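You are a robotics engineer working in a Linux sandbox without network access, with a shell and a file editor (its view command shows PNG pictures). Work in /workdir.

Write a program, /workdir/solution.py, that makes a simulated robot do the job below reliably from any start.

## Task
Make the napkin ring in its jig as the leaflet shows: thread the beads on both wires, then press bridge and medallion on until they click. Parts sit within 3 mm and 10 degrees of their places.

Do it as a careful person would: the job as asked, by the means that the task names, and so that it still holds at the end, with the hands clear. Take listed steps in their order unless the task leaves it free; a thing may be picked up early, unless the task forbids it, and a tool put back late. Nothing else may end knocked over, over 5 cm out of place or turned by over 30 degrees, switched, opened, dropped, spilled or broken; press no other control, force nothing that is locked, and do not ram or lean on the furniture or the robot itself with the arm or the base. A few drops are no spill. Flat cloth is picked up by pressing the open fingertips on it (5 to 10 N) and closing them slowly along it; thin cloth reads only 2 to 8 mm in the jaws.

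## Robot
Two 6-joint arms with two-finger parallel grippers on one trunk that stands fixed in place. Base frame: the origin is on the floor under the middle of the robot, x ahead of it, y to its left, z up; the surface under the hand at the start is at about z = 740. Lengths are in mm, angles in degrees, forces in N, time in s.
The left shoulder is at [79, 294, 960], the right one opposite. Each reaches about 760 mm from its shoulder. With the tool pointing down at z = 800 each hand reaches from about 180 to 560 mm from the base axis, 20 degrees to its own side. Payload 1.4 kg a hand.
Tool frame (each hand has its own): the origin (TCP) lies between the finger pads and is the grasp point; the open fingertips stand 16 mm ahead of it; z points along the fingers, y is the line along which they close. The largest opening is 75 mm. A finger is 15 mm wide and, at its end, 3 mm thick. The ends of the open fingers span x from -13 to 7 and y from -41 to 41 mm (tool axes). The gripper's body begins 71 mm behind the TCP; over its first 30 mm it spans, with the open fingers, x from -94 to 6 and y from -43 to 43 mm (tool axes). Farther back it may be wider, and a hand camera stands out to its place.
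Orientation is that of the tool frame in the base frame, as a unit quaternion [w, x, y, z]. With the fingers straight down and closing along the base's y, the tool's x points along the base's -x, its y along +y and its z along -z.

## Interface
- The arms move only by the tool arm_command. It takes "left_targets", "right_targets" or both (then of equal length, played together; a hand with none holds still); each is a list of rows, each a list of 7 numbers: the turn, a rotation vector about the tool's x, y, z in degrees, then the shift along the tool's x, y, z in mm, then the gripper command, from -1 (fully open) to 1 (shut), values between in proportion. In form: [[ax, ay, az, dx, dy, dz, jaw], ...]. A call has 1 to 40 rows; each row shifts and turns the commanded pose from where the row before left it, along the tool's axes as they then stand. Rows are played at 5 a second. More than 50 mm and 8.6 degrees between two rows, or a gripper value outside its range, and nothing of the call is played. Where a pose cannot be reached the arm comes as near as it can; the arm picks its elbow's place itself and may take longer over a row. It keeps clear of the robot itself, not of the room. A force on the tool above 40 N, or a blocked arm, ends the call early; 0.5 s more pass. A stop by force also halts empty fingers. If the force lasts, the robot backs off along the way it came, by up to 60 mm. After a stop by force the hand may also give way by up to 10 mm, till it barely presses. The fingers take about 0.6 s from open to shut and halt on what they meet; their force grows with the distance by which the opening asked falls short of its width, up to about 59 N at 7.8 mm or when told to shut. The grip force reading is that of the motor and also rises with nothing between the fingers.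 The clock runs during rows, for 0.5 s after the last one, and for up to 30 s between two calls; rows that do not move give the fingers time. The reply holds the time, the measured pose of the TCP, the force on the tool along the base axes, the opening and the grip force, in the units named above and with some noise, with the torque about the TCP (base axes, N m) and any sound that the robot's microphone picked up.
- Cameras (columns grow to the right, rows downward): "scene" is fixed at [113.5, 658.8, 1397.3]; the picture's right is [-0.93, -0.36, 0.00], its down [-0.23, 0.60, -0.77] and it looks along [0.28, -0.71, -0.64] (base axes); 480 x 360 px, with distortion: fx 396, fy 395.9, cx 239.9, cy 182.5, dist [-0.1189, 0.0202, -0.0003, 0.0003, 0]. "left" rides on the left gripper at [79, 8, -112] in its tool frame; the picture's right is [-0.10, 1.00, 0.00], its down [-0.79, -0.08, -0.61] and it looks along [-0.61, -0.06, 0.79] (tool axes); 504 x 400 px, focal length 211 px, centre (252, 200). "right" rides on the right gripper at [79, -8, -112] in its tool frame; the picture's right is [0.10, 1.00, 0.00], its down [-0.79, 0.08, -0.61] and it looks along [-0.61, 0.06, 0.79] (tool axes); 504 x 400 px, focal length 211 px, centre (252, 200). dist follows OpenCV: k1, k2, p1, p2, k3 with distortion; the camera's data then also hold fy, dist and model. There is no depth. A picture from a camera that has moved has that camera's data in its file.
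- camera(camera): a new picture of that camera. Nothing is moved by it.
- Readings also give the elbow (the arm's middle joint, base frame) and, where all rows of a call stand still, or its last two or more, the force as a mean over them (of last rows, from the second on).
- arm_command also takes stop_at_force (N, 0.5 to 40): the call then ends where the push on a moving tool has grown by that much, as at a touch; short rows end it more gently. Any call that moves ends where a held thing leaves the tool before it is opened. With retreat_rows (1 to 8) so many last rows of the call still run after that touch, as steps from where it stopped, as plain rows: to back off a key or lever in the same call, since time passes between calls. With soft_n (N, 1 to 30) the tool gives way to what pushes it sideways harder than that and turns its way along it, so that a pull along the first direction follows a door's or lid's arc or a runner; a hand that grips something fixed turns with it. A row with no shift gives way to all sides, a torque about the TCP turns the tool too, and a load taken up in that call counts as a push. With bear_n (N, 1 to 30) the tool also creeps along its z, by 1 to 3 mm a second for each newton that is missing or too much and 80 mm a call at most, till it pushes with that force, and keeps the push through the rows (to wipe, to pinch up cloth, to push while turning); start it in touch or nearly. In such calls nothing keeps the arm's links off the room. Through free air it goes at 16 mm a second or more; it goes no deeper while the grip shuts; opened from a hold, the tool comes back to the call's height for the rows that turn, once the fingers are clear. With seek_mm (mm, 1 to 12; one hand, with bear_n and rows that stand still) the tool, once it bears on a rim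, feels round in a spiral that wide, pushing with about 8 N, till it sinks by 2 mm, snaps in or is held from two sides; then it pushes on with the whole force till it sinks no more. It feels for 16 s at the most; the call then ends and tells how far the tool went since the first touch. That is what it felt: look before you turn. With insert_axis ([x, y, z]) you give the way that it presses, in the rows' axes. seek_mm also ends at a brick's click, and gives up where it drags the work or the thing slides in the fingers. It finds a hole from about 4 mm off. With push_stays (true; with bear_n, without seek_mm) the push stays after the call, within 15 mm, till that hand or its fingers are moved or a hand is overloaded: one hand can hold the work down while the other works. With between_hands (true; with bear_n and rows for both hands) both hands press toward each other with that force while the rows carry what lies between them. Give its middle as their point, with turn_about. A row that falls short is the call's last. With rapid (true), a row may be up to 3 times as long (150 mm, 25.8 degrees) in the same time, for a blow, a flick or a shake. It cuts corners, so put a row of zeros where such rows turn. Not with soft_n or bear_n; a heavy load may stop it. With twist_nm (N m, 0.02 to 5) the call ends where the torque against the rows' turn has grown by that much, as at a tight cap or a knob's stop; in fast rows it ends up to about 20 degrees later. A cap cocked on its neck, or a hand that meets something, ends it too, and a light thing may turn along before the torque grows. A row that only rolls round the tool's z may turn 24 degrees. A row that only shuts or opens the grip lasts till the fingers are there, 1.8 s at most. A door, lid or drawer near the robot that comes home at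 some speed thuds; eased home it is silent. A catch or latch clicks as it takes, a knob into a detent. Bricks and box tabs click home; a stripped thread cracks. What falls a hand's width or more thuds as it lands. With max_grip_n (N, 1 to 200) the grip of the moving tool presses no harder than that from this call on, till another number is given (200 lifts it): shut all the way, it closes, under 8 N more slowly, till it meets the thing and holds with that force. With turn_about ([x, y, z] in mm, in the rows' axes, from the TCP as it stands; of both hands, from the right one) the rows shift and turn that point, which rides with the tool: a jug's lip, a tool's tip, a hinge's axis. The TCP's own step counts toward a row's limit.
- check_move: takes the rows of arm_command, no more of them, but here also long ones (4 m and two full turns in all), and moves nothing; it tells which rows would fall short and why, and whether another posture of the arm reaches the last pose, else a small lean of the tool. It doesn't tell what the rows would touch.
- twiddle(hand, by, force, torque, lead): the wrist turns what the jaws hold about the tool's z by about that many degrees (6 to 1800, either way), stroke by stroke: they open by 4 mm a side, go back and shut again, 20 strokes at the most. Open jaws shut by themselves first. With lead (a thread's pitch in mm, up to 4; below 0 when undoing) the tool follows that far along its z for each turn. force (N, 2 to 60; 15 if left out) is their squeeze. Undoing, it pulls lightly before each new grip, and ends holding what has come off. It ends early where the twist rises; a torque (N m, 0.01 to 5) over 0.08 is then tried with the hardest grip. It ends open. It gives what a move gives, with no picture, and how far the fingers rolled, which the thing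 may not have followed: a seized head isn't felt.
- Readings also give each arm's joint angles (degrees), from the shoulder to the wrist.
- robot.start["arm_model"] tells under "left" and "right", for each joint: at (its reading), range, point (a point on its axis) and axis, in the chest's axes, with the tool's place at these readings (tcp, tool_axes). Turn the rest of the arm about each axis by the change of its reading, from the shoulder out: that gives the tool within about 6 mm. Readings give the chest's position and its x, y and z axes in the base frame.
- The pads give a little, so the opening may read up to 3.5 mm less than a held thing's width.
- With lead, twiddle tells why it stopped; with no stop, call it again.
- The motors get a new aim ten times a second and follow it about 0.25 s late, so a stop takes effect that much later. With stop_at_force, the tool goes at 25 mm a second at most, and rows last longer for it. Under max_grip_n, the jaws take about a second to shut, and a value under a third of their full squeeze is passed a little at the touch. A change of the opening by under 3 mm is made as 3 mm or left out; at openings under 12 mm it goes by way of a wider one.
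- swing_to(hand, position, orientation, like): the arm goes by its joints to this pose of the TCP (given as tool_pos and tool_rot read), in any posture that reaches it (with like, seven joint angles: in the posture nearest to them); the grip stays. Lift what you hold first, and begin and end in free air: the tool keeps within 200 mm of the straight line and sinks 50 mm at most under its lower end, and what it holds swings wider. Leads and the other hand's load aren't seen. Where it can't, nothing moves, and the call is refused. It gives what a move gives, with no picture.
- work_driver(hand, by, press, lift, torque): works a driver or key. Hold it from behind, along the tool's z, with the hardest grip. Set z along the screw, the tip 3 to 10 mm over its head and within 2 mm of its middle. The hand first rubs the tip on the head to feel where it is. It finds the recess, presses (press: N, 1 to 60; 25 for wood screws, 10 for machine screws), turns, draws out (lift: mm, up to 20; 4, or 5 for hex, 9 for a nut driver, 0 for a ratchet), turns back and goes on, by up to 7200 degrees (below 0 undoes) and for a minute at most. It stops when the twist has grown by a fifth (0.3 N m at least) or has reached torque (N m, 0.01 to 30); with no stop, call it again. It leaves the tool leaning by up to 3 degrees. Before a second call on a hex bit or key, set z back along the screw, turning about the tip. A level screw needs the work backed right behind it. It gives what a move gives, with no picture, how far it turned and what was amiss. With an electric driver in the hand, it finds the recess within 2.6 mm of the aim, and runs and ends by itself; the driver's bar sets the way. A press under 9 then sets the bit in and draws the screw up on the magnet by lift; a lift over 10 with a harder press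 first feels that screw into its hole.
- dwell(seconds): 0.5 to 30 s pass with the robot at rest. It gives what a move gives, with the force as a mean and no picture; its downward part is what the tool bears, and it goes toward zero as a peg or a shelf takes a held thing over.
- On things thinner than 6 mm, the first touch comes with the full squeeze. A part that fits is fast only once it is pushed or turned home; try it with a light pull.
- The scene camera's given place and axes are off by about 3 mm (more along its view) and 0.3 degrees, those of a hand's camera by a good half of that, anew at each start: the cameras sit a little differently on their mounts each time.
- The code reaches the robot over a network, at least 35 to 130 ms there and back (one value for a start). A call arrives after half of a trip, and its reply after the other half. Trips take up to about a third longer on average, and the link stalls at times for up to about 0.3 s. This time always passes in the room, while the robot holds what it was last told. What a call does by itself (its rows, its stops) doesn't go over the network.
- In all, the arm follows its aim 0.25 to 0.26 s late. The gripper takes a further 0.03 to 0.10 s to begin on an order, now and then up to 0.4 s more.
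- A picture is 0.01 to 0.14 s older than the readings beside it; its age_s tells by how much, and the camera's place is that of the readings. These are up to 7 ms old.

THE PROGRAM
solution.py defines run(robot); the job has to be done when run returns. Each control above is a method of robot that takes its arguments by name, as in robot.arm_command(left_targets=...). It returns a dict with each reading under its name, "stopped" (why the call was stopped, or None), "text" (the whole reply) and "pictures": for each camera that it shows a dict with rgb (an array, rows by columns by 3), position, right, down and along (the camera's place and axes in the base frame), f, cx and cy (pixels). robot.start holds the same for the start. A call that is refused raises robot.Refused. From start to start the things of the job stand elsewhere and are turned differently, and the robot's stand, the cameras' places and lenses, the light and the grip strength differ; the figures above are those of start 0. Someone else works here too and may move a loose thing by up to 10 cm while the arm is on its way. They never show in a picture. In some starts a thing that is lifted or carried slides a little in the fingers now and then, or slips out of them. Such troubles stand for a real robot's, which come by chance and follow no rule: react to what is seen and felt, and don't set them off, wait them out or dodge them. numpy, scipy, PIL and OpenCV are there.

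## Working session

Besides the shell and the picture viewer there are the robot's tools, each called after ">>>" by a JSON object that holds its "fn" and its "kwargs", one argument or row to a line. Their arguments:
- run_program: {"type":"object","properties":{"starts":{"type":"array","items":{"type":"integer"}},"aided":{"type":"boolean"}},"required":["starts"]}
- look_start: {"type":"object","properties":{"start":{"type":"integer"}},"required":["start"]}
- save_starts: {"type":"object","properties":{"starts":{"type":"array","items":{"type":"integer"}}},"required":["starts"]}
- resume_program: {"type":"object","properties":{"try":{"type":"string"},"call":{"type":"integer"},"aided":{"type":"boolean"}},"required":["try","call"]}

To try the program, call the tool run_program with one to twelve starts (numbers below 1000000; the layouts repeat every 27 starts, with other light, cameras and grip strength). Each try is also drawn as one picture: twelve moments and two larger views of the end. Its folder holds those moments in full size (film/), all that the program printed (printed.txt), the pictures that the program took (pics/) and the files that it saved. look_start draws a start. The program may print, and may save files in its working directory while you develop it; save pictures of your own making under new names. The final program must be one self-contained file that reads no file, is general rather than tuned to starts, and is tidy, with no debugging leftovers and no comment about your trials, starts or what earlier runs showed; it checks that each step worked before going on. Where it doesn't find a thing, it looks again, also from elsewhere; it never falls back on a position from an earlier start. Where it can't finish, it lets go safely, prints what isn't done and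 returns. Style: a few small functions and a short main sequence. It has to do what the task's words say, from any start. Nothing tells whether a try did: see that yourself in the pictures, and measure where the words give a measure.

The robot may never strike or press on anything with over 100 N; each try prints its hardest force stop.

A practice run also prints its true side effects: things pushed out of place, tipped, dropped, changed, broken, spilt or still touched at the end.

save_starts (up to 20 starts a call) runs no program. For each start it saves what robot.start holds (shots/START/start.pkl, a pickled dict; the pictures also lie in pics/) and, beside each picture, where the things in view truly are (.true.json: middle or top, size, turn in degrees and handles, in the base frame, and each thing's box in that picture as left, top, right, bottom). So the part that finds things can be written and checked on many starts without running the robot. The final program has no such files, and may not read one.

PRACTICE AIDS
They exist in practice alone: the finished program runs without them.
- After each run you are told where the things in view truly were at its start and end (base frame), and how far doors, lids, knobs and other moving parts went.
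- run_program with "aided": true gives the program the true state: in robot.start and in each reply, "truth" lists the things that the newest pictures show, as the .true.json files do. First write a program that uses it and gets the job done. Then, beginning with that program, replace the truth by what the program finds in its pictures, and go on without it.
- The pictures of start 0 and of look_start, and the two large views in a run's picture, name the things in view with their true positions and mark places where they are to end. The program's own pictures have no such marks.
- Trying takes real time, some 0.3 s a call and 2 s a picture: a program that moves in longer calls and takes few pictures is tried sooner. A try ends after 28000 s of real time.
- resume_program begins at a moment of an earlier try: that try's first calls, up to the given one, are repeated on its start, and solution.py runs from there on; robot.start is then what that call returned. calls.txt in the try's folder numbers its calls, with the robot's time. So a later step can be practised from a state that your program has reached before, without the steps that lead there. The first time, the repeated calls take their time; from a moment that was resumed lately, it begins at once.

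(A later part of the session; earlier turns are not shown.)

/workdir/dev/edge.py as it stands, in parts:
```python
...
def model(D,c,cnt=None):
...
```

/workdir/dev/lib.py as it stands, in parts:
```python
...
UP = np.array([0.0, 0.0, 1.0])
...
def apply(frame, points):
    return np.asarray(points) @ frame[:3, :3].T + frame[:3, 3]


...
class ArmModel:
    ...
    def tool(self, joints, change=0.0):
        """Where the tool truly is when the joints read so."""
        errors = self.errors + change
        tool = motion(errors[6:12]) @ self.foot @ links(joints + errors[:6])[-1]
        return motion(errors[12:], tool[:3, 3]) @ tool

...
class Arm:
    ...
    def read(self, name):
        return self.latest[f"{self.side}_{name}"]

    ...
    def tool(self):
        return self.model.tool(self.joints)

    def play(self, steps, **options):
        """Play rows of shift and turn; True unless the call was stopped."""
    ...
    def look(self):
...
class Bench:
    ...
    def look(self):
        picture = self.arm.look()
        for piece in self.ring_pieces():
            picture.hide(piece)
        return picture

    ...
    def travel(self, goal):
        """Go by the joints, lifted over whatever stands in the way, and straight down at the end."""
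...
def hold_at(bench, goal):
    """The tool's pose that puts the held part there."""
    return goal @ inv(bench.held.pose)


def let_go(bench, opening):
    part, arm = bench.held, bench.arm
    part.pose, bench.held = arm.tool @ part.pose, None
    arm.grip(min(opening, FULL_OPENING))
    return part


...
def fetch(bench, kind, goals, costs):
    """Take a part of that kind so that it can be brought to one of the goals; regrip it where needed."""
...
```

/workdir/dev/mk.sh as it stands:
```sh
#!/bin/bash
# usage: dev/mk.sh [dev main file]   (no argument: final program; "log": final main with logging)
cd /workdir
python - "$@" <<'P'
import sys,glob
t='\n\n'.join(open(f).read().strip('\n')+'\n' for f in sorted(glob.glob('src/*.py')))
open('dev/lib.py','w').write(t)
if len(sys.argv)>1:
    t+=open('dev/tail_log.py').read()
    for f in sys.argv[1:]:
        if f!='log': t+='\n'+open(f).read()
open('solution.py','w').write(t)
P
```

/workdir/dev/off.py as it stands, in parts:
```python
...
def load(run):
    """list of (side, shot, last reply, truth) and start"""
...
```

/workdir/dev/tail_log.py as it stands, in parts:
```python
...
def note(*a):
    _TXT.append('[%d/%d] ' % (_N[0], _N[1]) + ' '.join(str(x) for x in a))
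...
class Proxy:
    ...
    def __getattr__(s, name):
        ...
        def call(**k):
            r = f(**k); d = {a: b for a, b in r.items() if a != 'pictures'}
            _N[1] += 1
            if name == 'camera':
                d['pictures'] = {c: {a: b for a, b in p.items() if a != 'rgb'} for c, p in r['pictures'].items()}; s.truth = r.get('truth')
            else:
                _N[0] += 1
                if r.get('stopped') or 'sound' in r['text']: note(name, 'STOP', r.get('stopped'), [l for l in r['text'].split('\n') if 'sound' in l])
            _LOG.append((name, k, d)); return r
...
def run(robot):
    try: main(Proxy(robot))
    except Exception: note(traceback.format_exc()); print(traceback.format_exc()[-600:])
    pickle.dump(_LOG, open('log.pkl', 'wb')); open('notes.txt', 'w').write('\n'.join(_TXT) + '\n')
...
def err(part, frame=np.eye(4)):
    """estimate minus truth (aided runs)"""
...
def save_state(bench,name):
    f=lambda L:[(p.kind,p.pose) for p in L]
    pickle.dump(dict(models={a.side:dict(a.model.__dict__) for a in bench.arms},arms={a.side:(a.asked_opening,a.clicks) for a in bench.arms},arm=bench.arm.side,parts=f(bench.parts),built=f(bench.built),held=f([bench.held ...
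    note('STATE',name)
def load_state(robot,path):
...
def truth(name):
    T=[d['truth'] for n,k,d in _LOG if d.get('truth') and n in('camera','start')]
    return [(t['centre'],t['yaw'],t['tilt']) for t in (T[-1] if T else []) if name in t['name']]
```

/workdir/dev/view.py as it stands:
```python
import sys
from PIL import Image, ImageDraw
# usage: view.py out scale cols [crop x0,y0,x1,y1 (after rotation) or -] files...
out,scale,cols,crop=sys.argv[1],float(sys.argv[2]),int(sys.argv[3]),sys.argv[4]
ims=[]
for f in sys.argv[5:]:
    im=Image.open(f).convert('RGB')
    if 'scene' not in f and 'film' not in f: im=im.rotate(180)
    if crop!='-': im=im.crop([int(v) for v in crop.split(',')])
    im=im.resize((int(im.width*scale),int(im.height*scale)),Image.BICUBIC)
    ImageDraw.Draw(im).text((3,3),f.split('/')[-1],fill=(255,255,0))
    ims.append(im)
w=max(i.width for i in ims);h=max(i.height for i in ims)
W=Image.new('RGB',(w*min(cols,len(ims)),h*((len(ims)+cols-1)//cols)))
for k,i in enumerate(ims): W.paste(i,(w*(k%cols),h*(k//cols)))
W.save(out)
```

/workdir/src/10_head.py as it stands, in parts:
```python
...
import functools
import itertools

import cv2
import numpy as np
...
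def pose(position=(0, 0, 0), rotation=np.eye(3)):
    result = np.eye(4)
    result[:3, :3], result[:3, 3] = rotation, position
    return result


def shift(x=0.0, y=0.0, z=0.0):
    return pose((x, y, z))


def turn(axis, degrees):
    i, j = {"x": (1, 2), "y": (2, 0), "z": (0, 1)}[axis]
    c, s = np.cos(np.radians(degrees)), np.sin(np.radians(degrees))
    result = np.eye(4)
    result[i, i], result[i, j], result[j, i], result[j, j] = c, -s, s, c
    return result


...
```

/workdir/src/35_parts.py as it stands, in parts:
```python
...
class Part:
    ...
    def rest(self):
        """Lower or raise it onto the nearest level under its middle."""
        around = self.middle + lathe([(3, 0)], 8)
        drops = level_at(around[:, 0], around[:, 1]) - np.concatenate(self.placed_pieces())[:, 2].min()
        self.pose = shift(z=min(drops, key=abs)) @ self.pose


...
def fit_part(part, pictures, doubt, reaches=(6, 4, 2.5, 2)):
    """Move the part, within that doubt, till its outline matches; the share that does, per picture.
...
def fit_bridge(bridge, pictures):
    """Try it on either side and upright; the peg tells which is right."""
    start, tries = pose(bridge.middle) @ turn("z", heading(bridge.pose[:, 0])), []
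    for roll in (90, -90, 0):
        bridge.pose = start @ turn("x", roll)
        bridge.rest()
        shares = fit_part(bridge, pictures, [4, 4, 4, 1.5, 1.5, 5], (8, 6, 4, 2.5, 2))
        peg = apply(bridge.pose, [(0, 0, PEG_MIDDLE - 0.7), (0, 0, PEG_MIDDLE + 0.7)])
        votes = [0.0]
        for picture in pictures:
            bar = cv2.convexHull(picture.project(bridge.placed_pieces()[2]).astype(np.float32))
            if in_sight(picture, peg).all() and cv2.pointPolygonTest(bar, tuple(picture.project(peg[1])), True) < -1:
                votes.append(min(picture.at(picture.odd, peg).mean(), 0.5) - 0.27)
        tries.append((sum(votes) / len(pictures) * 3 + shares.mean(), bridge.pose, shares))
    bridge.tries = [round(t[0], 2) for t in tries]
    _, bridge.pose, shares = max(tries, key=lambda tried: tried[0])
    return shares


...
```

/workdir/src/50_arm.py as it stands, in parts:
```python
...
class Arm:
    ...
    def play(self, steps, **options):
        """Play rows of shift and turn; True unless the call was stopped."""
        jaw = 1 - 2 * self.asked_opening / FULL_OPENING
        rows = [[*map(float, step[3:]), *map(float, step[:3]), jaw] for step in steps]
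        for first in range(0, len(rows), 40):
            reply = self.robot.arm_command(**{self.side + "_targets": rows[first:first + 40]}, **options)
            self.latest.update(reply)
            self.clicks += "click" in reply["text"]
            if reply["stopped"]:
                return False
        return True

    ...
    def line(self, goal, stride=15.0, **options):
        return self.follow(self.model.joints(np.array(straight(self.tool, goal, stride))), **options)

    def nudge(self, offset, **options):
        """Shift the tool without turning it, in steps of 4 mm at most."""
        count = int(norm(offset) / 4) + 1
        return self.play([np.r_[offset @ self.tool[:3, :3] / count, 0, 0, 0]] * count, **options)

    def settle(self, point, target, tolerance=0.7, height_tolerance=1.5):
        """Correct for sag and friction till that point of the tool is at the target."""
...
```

```bash
cd /workdir && cut -c1-260 runs/013_start1/notes.txt | tail -42; ls runs/013_start1/pics/*left.png runs/013_start1/pics/*right.png | tail -12; tail -3 runs/013_start1/calls.txt; python dev/view.py v/a.png 1 3 - $(ls runs/013_start1/pics/*_left.png | tail -6)
```

```text
[4/6] inspected bridge [-99.88  82.72   3.82] [-0.07  1.    0.01] ERR [-0.1 -0.3 -2.2] tilt 90 yaw -176
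[4/6] plan left w9.0 pad[-12.   -0.   14.5] pick z[ 0.07  0.01 -1.  ] y[-0.07  1.    0.01] q[-25  44  96  34  -5 -28] | put [ 0.  0. 88.] z[ 0.99 -0.09 -0.1 ] y[0.1  0.   0.99] q[-45  57 121 -83 -42  85] 7.846776497293428
[6/9] pregrasp 0.6323529411764706 [ 0.64  0.75 -0.02] ERR [ 0.5  0.5 -2.2] tilt 90 yaw -176
[10/14] grasp [ 0.97  0.37 -0.2 ] 9.2 [1.1, -1.6, 3.0]
[11/16] held ERR [-0.4 -0.5 -1.9] tilt 90 yaw -175 8.8
[12/18] over True 0.7177033492822966 ERR [ 2.2  0.  -1.2] tilt 6 yaw 89 8.8
[16/23] over True 0.7208121827411168 ERR [ 1.9  0.1 -1.4] tilt 6 yaw 89 [-0.45  0.11 -1.36  0.12 -0.05 -0.13]
[16/24] [([523.0, 50.0, 831.0], 89.0, 6)] [([525.0, 50.0, 785.0], -90.0, 0)]
[16/24] STATE over
[17/26] True [-0.04  0.13 84.83] [-0.3, 0.8, 1.6] [([523.0, 50.0, 830.0], 89.0, 6)]
[18/28] True [-0.04  0.14 83.32] [-0.5, 0.2, 1.2] [([523.0, 50.0, 828.0], 89.0, 6)]
[19/30] True [ 0.61  0.71 82.43] [-1.1, 0.8, 1.6] [([524.0, 49.0, 827.0], 89.0, 6)]
[20/32] True [-0.06 -0.19 81.67] [-0.9, 0.3, 3.4] [([524.0, 49.0, 827.0], 89.0, 5)]
[21/34] True [ 0.61  0.08 81.46] [-0.1, 0.0, 3.2] [([524.0, 49.0, 827.0], 89.0, 5)]
[22/36] True [ 1.36 -0.43 81.19] [-1.5, 0.4, 3.3] [([525.0, 49.0, 827.0], 89.0, 5)]
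[23/38] True [ 1.78 -0.57 77.72] [-0.1, 1.1, 3.4] [([525.0, 49.0, 823.0], 89.0, 5)]
[24/40] True [ 1.72  0.19 77.04] [-0.1, 2.1, 5.8] [([526.0, 50.0, 823.0], 89.0, 4)]
[24/41] time: 388.1
left_tool_pos: [495.8, 59.4, 832.6]
left_tool_rot: [0.518, 0.51, 0.508, 0.463]
left_ft_force: [-0.1, 2.1, 5.8]
left_torque: [-0.04, -0.1, 0.03]
left_opening: 8.8
left_grip_force: 57.4
left_joint angles: [45.8, 60.7, 0.0, 119.4, -87.4, 132.5, -85.1]
left_elbow: [233.9, 120.8, 1089.0]
right_tool_pos: [300.2, -329.3, 950.3]
right_tool_rot: [0.0, 0.001, 1.0, -0.001]
right_ft_force: [0.7, 0.2, 0.8]
right_torque: [0.03, 0.03, 0.0]
right_opening: 22.4
right_grip_force: 0.1
right_joint angles: [-5.9, 3.4, 0.0, 107.9, 68.7, 90.1, -5.8]
right_elbow: [94.9, -304.1, 1224.0]
left joints allow a turn about the tool's z of: [20.0, -110.0]
chest position: [-0.1, -0.1, 959.9]
chest axes: [[1.0, 0.0, 0.0], [0.0, 1.0, 0.0], [0.0, 0.0, 1.0]]
runs/013_start1/pics/282_left.png
runs/013_start1/pics/284_left.png
runs/013_start1/pics/288_left.png
runs/013_start1/pics/292_left.png
runs/013_start1/pics/295_left.png
runs/013_start1/pics/297_left.png
runs/013_start1/pics/302_left.png
runs/013_start1/pics/320_left.png
280 388.1 s arm_command
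281 388.2 s camera
282 388.2 s camerals: cannot access 'runs/013_start1/pics/*right.png': No such file or directory
```

View /workdir/v/a.png

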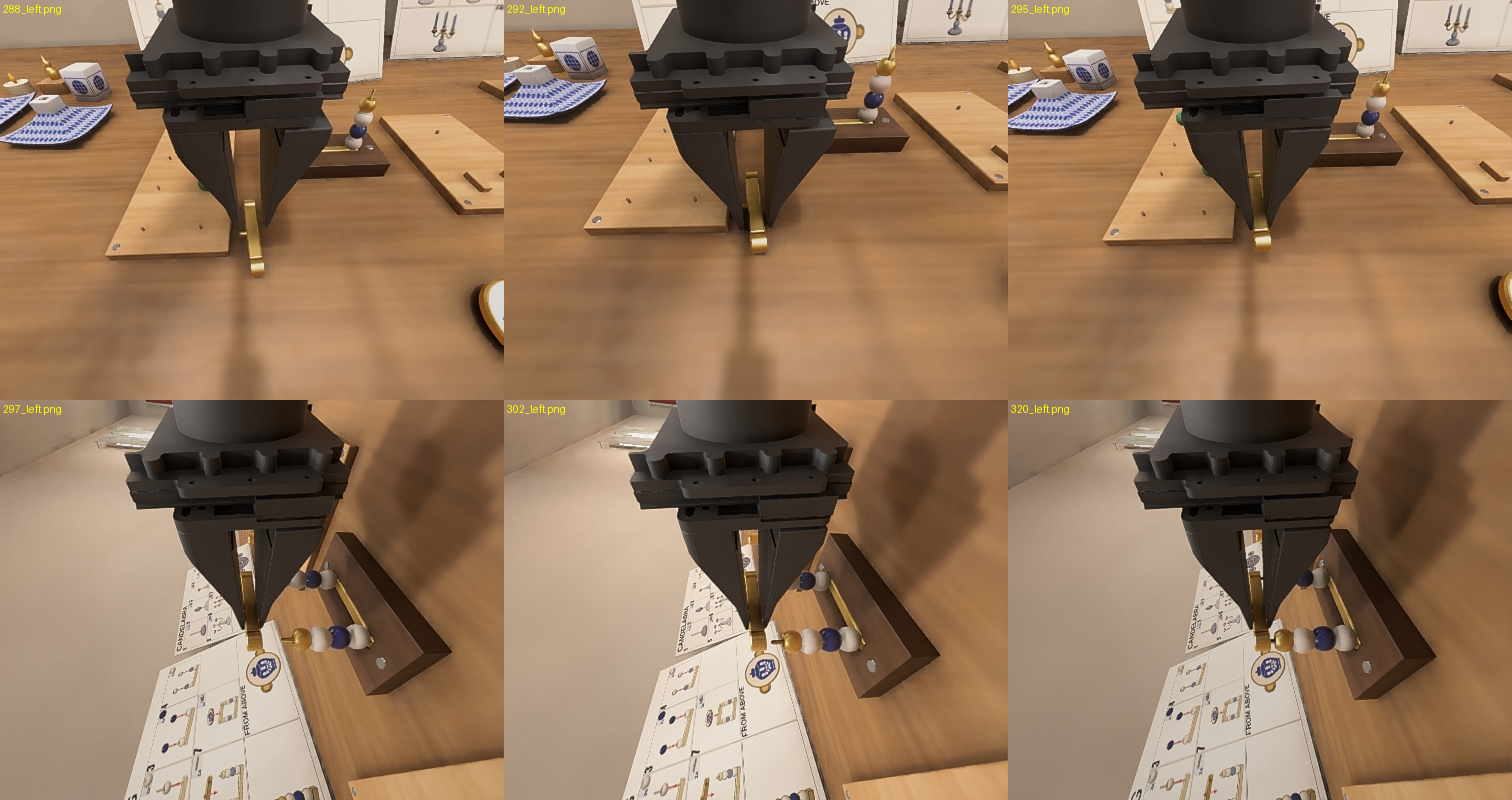

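```bash
cd /workdir && cat > dev/x3.py <<'E'
def extra(arm): return [l for l in arm.latest['text'].split('\n') if not l.startswith(('left_','right_','chest','time','left joints','right joints'))]
def main(robot):
    bench=load_state(robot,'013_start1/over')
    arm,part=bench.arm,bench.held
    for F in (8,12,16,20,25,30):
        ok=arm.play(np.zeros((10,6)),bear_n=F,insert_axis=list(map(float,-UP@arm.tool[:3,:3])))
        e=extra(arm);robot.camera(camera='scene')
        note(F,ok,apply(arm.tool,part.middle),arm.read('ft_force'),arm.read('opening'),truth('bridge'),truth('frame'),e)
        if arm.clicks: break
    bench.look();save_state(bench,'pressed')
E
dev/mk.sh dev/x3.py; cat > /tmp/n.sh <<'E'
#!/bin/bash
# show notes of the newest run(s)
d=$(ls -d /workdir/runs/* | tail -1); cut -c1-${2:-300} $d/notes.txt | tail -${1:-40}; echo $d; tail -1 $d/calls.txt
E
chmod +x /tmp/n.sh
```

```text
(no output)
```

>>> {"fn": "resume_program", "kwargs": {
  "try": "013_start1",
  "call": 280,
  "aided": true
}}

```text
start 1: the program ran to its end; ended at 404 s after 13 calls; force stops 0; side effects: ring bridge is still touched; picture: runs/014_start1/film.png
truly, at the start (base frame, mm): white bead middle [572.0, -111.0, 757.0], turned -135.0 degrees; white bead middle [586.0, 157.0, 757.0], turned -117.0 degrees; blue bead middle [516.0, -99.0, 757.0], turned 65.0 degrees; blue bead middle [445.0, 34.0, 747.0], turned 141.0 degrees; white bead middle [430.0, 81.0, 747.0], turned -119.0 degrees; white bead middle [600.0, 106.0, 747.0], turned 70.0 degrees; gold bead middle [349.0, -94.0, 745.0], turned -163.0 degrees; gold bead middle [608.0, -97.0, 755.0], turned 108.0 degrees; brass bridge middle [425.0, 136.0, 746.0], turned -176.0 degrees; jar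 medallion middle [351.0, -35.0, 746.0], turned -167.0 degrees; brass ring frame middle [525.0, 50.0, 785.0], turned -90.0 degrees; green bead middle [477.0, 176.0, 757.0], turned 180.0 degrees; drip pan middle [598.0, -315.0, 758.0], turned 180.0 degrees; green bead middle [573.0, 224.0, 757.0], turned 180.0 degrees
truly, at the end (base frame, mm): white bead middle [528.0, 80.0, 793.0], turned -95.0 degrees; white bead middle [528.0, 20.0, 793.0], turned -135.0 degrees; blue bead middle [527.0, 20.0, 779.0], turned 82.0 degrees; blue bead middle [527.0, 79.0, 779.0], turned 156.0 degrees; white bead middle [526.0, 79.0, 765.0], turned -107.0 degrees; white bead middle [526.0, 20.0, 765.0], turned 71.0 degrees; gold bead middle [528.0, 20.0, 805.0], turned -161.0 degrees; gold bead middle [529.0, 79.0, 805.0], turned 126.0 degrees; brass bridge middle [530.0, 49.0, 820.0], turned 90.0 degrees; jar medallion middle [351.0, -35.0, 746.0], turned -167.0 degrees; brass ring frame middle [527.0, 49.0, 784.0], turned -90.0 degrees; green bead middle [477.0, 176.0, 757.0], turned 180.0 degrees; green bead middle [573.0, 224.0, 757.0], turned 180.0 degrees; leaflet middle [816.0, 101.0, 873.0], turned -77.0 degrees; drip pan middle [598.0, -315.0, 758.0], turned 180.0 degrees; small roof middle [620.0, 403.0, 762.0], turned -95.0 degrees
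```

```bash
/tmp/n.sh 30 500
```

```text
[1/2] 8 True [ 3.21 -0.58 73.96] [-2.6, 1.7, 8.9] 8.8 [([527.0, 50.0, 821.0], 90.0, 3)] [([526.0, 50.0, 785.0], -90.0, 2)] []
[2/4] 12 True [ 3.76  0.51 72.09] [-3.5, 1.6, 15.4] 8.8 [([527.0, 50.0, 820.0], 90.0, 1)] [([526.0, 50.0, 784.0], -90.0, 2)] ['heard: snap']
[3/6] 16 True [ 4.51  1.07 71.43] [-3.7, 2.2, 18.2] 9.2 [([527.0, 49.0, 820.0], 91.0, 1)] [([526.0, 49.0, 784.0], -90.0, 2)] []
[4/8] 20 True [ 4.81  1.3  70.88] [-3.9, 0.8, 20.7] 9.2 [([527.0, 49.0, 820.0], 91.0, 1)] [([526.0, 49.0, 784.0], -90.0, 2)] []
[5/10] 25 True [ 5.69  1.61 70.22] [-7.7, 3.0, 25.6] 9.2 [([528.0, 49.0, 820.0], 91.0, 1)] [([527.0, 49.0, 784.0], -90.0, 3)] []
[6/12] 30 True [ 6.44  2.86 67.75] [-5.4, -0.4, 28.2] 9.2 [([530.0, 49.0, 820.0], 90.0, 3)] [([527.0, 49.0, 784.0], -90.0, 4)] ['left hand out of reach, approached as far as the arm can: row 8 (row 8: joint 4 at its end (1 is at the shoulder); short by 0.0 mm and 0.0 degrees)']
[6/13] STATE pressed
/workdir/runs/014_start1
293 403.5 s camera
```

```bash
cd /workdir
python - <<'E'
import pickle
L=pickle.load(open('/workdir/runs/014_start1/log.pkl','rb'))
print([k for k in L[3][2]], L[3][2].get('heard'))
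s=open('src/50_arm.py').read()
s=s.replace('''self.clicks += "click" in reply["text"]''','''self.clicks += bool(re.search("heard:.*(snap|click)", reply["text"]))''')
open('src/50_arm.py','w').write(s)
s=open('src/10_head.py').read()
s=s.replace("import itertools\n","import itertools\nimport re\n")
open('src/10_head.py','w').write(s)
s=open('src/35_parts.py').read()
s=s.replace('''    _, bridge.pose, shares = max(tries, key=lambda tried: tried[0])
    return shares
''','''    bridge.pose = max(tries, key=lambda tried: tried[0])[1]
    bridge.rest()
    return fit_part(bridge, pictures, [2, 2, 0.1, 0.2, 0.2, 2], (3, 2))
''')
open('src/35_parts.py','w').write(s)
s=open('dev/tail_log.py').read()
s=s.replace("'sound' in r['text']","'heard' in r['text']").replace("if 'sound' in l","if 'heard' in l")
open('dev/tail_log.py','w').write(s)
E
cat > dev/x3.py <<'E'
def extra(arm): return [l for l in arm.latest['text'].split('\n') if not l.startswith(('left_','right_','chest','time','left joints','right joints'))]
def main(robot):
    bench=load_state(robot,'014_start1/pressed')
    arm,part=bench.arm,bench.held
    def st(*a):
        e=extra(arm);robot.camera(camera='scene');note(*a,apply(arm.tool,part.middle),arm.read('ft_force'),arm.read('opening'),truth('bridge'),truth('jar'),truth('frame'),e)
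    bench.look();st('begin')
    arm.settle(part.middle,np.array([0,0,76.]));st('settled')
    let_go(bench,23).pose=shift(0,0,77)@turn('z',90);st('open')
    arm.line(arm.tool@shift(z=-28));st('back');bench.look()
    bench.built.append(part)
    plan=fetch(bench,'medallion',shift(0,0,93)[None],np.zeros(1))
    arm,part=bench.arm,bench.held
    bench.look();note('held',err(part,arm.tool),arm.read('opening'))
    bench.travel(shift(z=18)@hold_at(bench,plan.place))
    p=bench.look();note('over',p.placed,arm.model.share,err(part,arm.tool),arm.read('opening'))
    arm.line(shift(z=10)@hold_at(bench,plan.place));arm.settle(part.middle,plan.place[:3,3]+10*UP)
    p=bench.look();note('over',p.placed,arm.model.share,err(part,arm.tool));st()
    save_state(bench,'over')
    for k in range(6):
        miss=(plan.place[:3,3]-apply(arm.tool,part.middle))*(.5,.5,0)
        ok=arm.nudge(miss-UP*2.5,stop_at_force=15);st(ok)
    bench.look()
    for F in (6,10,14,18,22,26,30):
        ok=arm.play(np.zeros((8,6)),bear_n=F,insert_axis=list(map(float,-UP@arm.tool[:3,:3])));st(F)
        if 'snap' in arm.latest['text'] or 'click' in arm.latest['text']: break
    bench.look();save_state(bench,'pressed')
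E
dev/mk.sh dev/x3.py
```

```text
['stopped', 'text', 'time', 'left_tool_pos', 'left_tool_rot', 'left_ft_force', 'left_mean force', 'left_torque', 'left_opening', 'left_grip_force', 'left_joint angles', 'left_elbow', 'right_tool_pos', 'right_tool_rot', 'right_ft_force', 'right_mean force', 'right_torque', 'right_opening', 'right_grip_force', 'right_joint angles', 'right_elbow', "left joints allow a turn about the tool's z of", 'chest position', 'chest axes', 'heard', 'truth'] snap
```

>>> {"fn": "resume_program", "kwargs": {
  "try": "014_start1",
  "call": 284,
  "aided": true
}}

```text
start 1: the program ran to its end; ended at 459 s after 64 calls; force stops 0; side effects: ring frame tipped; ring frame was pushed out of place; ring medal is still touched; picture: runs/015_start1/film.png
truly, at the start (base frame, mm): white bead middle [572.0, -111.0, 757.0], turned -135.0 degrees; white bead middle [586.0, 157.0, 757.0], turned -117.0 degrees; blue bead middle [516.0, -99.0, 757.0], turned 65.0 degrees; blue bead middle [445.0, 34.0, 747.0], turned 141.0 degrees; white bead middle [430.0, 81.0, 747.0], turned -119.0 degrees; white bead middle [600.0, 106.0, 747.0], turned 70.0 degrees; gold bead middle [349.0, -94.0, 745.0], turned -163.0 degrees; gold bead middle [608.0, -97.0, 755.0], turned 108.0 degrees; brass bridge middle [425.0, 136.0, 746.0], turned -176.0 degrees; jar medallion middle [351.0, -35.0, 746.0], turned -167.0 degrees; brass ring frame middle [525.0, 50.0, 785.0], turned -90.0 degrees; green bead middle [477.0, 176.0, 757.0], turned 180.0 degrees; drip pan middle [598.0, -315.0, 758.0], turned 180.0 degrees; green bead middle [573.0, 224.0, 757.0], turned 180.0 degrees
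truly, at the end (base frame, mm): white bead middle [630.0, 108.0, 748.0], turned -94.0 degrees; white bead middle [627.0, 48.0, 748.0], turned -92.0 degrees; blue bead middle [613.0, 49.0, 748.0], turned 88.0 degrees; blue bead middle [616.0, 108.0, 748.0], turned -92.0 degrees; white bead middle [602.0, 109.0, 748.0], turned -92.0 degrees; white bead middle [599.0, 49.0, 748.0], turned 88.0 degrees; gold bead middle [641.0, 47.0, 747.0], turned -86.0 degrees; gold bead middle [643.0, 108.0, 747.0], turned 86.0 degrees; brass bridge middle [656.0, 77.0, 747.0], turned 88.0 degrees; jar medallion middle [535.0, 50.0, 764.0], turned -91.0 degrees; brass ring frame middle [620.0, 78.0, 747.0], turned -92.0 degrees; green bead middle [477.0, 176.0, 757.0], turned 180.0 degrees; green bead middle [573.0, 224.0, 757.0], turned 180.0 degrees; leaflet middle [816.0, 101.0, 873.0], turned -77.0 degrees; drip pan middle [598.0, -315.0, 758.0], turned 180.0 degrees; drip pan middle [598.0, -400.0, 758.0], turned 180.0 degrees
```

```bash
/tmp/n.sh 40 260
```

```text
[0/2] begin [ 5.31 -0.31 75.96] [-3.6, 1.8, 14.4] 8.8 [([527.0, 50.0, 820.0], 90.0, 1)] [([351.0, -35.0, 746.0], -167.0, 0)] [([526.0, 50.0, 784.0], -90.0, 2)] ['taken']
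[4/7] settled [ 0.21 -0.33 75.19] [6.6, -2.6, 7.9] 8.8 [([524.0, 50.0, 820.0], 90.0, 1)] [([351.0, -35.0, 746.0], -167.0, 0)] [([525.0, 50.0, 785.0], -90.0, 1)] []
[5/9] open [61.34  6.69 67.56] [1.5, 0.1, 6.7] 23.5 [([523.0, 50.0, 820.0], 90.0, 2)] [([351.0, -35.0, 746.0], -167.0, 0)] [([524.0, 50.0, 785.0], -90.0, 2)] []
[6/11] back [61.34  6.59 67.56] [1.5, -0.9, 6.8] 23.5 [([523.0, 50.0, 820.0], 90.0, 2)] [([351.0, -35.0, 746.0], -167.0, 0)] [([524.0, 50.0, 785.0], -90.0, 2)] ['left hand out of reach, approached as far as the arm can: row 1 (row 1: joint 4 at its end (1 is a
[11/19] inspected medallion [-174.07  -85.53   11.18] [-0.   -0.05  1.  ] ERR [ 0.9 -0.2 -0.8] tilt 0 yaw -167
[11/19] plan left w56.0 pad[-0.3 -0.   8. ] pick z[ 0.03 -0.45 -0.89] y[1.   0.06 0.  ] q[-48  40 105  10  15  37] | put [ 0.  0. 93.] z[ 0.49 -0.09 -0.87] y[0.17 0.98 0.  ] q[-32  43  80  26 -13 -18] 0.9081518396952795
[14/23] pregrasp 0.8421052631578947 [-0.61 -0.59 -0.01] ERR [ 0.3 -0.8 -0.8] tilt 0 yaw -167
[19/29] grasp [-0.31  0.28  0.65] 54.4 [-1.1, 0.7, -0.7]
[20/31] held ERR [ 1.5 -0.4 -2.1] tilt 0 yaw -167 54.4
[21/33] over True 0.9147058823529411 ERR [ 1.  -0.4 -1.5] tilt 3 yaw -91 54.4
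[22/35] over True 0.9041916167664671 ERR [ 0.6  0.6 -1.5] tilt 3 yaw -91
[22/36] [ -0.38  -0.38 103.46] [-0.4, 0.3, 1.4] 54.4 [([656.0, 77.0, 747.0], 88.0, 90)] [([525.0, 50.0, 838.0], -91.0, 3)] [([620.0, 78.0, 747.0], -92.0, 90)] []
[22/36] STATE over
[23/38] True [ -0.16  -0.67 101.15] [3.8, -2.2, 0.5] 54.4 [([656.0, 77.0, 747.0], 88.0, 90)] [([525.0, 49.0, 836.0], -91.0, 3)] [([620.0, 78.0, 747.0], -92.0, 90)] []
[24/40] True [-0.13 -0.08 98.53] [-0.3, -0.2, 0.2] 54.4 [([656.0, 77.0, 747.0], 88.0, 90)] [([525.0, 50.0, 834.0], -91.0, 3)] [([620.0, 78.0, 747.0], -92.0, 90)] []
[25/42] True [ 0.28  0.51 96.43] [0.6, -0.3, 0.5] 54.4 [([656.0, 77.0, 747.0], 88.0, 90)] [([526.0, 50.0, 832.0], -91.0, 3)] [([620.0, 78.0, 747.0], -92.0, 90)] []
[26/44] True [ 0.08  0.32 92.85] [1.3, -0.6, 1.2] 54.4 [([656.0, 77.0, 747.0], 88.0, 90)] [([526.0, 50.0, 828.0], -91.0, 3)] [([620.0, 78.0, 747.0], -92.0, 90)] []
[27/46] True [ 0.1  -0.64 90.64] [-0.6, 2.0, 0.0] 54.4 [([656.0, 77.0, 747.0], 88.0, 90)] [([526.0, 50.0, 826.0], -91.0, 3)] [([620.0, 78.0, 747.0], -92.0, 90)] []
[28/48] True [ 0.6   0.63 88.14] [-1.1, 0.0, 1.7] 54.4 [([656.0, 77.0, 747.0], 88.0, 90)] [([526.0, 51.0, 824.0], -90.0, 3)] [([620.0, 78.0, 747.0], -92.0, 90)] []
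[29/51] 6 [ 2.98  0.71 63.64] [3.2, -3.7, -1.3] 54.4 [([656.0, 77.0, 747.0], 88.0, 90)] [([528.0, 51.0, 798.0], -90.0, 3)] [([620.0, 78.0, 747.0], -92.0, 90)] []
[30/53] 10 [ 5.77  1.3  30.57] [1.6, -2.2, 0.3] 54.4 [([656.0, 77.0, 747.0], 88.0, 90)] [([531.0, 51.0, 766.0], -90.0, 3)] [([620.0, 78.0, 747.0], -92.0, 90)] []
[31/55] 14 [ 5.83  2.01 25.9 ] [-6.4, 1.8, 14.3] 54.4 [([656.0, 77.0, 747.0], 88.0, 90)] [([532.0, 51.0, 764.0], -91.0, 3)] [([620.0, 78.0, 747.0], -92.0, 90)] []
[32/57] 18 [ 6.16  1.91 24.97] [-8.1, 2.8, 17.9] 54.4 [([656.0, 77.0, 747.0], 88.0, 90)] [([532.0, 51.0, 764.0], -91.0, 3)] [([620.0, 78.0, 747.0], -92.0, 90)] []
[33/59] 22 [ 6.93  1.64 24.03] [-10.7, 4.8, 23.1] 54.4 [([656.0, 77.0, 747.0], 88.0, 90)] [([533.0, 51.0, 764.0], -91.0, 3)] [([620.0, 78.0, 747.0], -92.0, 90)] []
[34/61] 26 [ 7.93  1.34 23.43] [-9.8, 3.7, 25.2] 54.4 [([656.0, 77.0, 747.0], 88.0, 90)] [([535.0, 50.0, 764.0], -91.0, 3)] [([620.0, 78.0, 747.0], -92.0, 90)] []
[35/63] 30 [ 8.06  1.53 22.31] [-12.4, 3.2, 28.5] 54.4 [([656.0, 77.0, 747.0], 88.0, 90)] [([535.0, 50.0, 764.0], -91.0, 3)] [([620.0, 78.0, 747.0], -92.0, 90)] []
[35/64] STATE pressed
/workdir/runs/015_start1
348 459.4 s camera
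```

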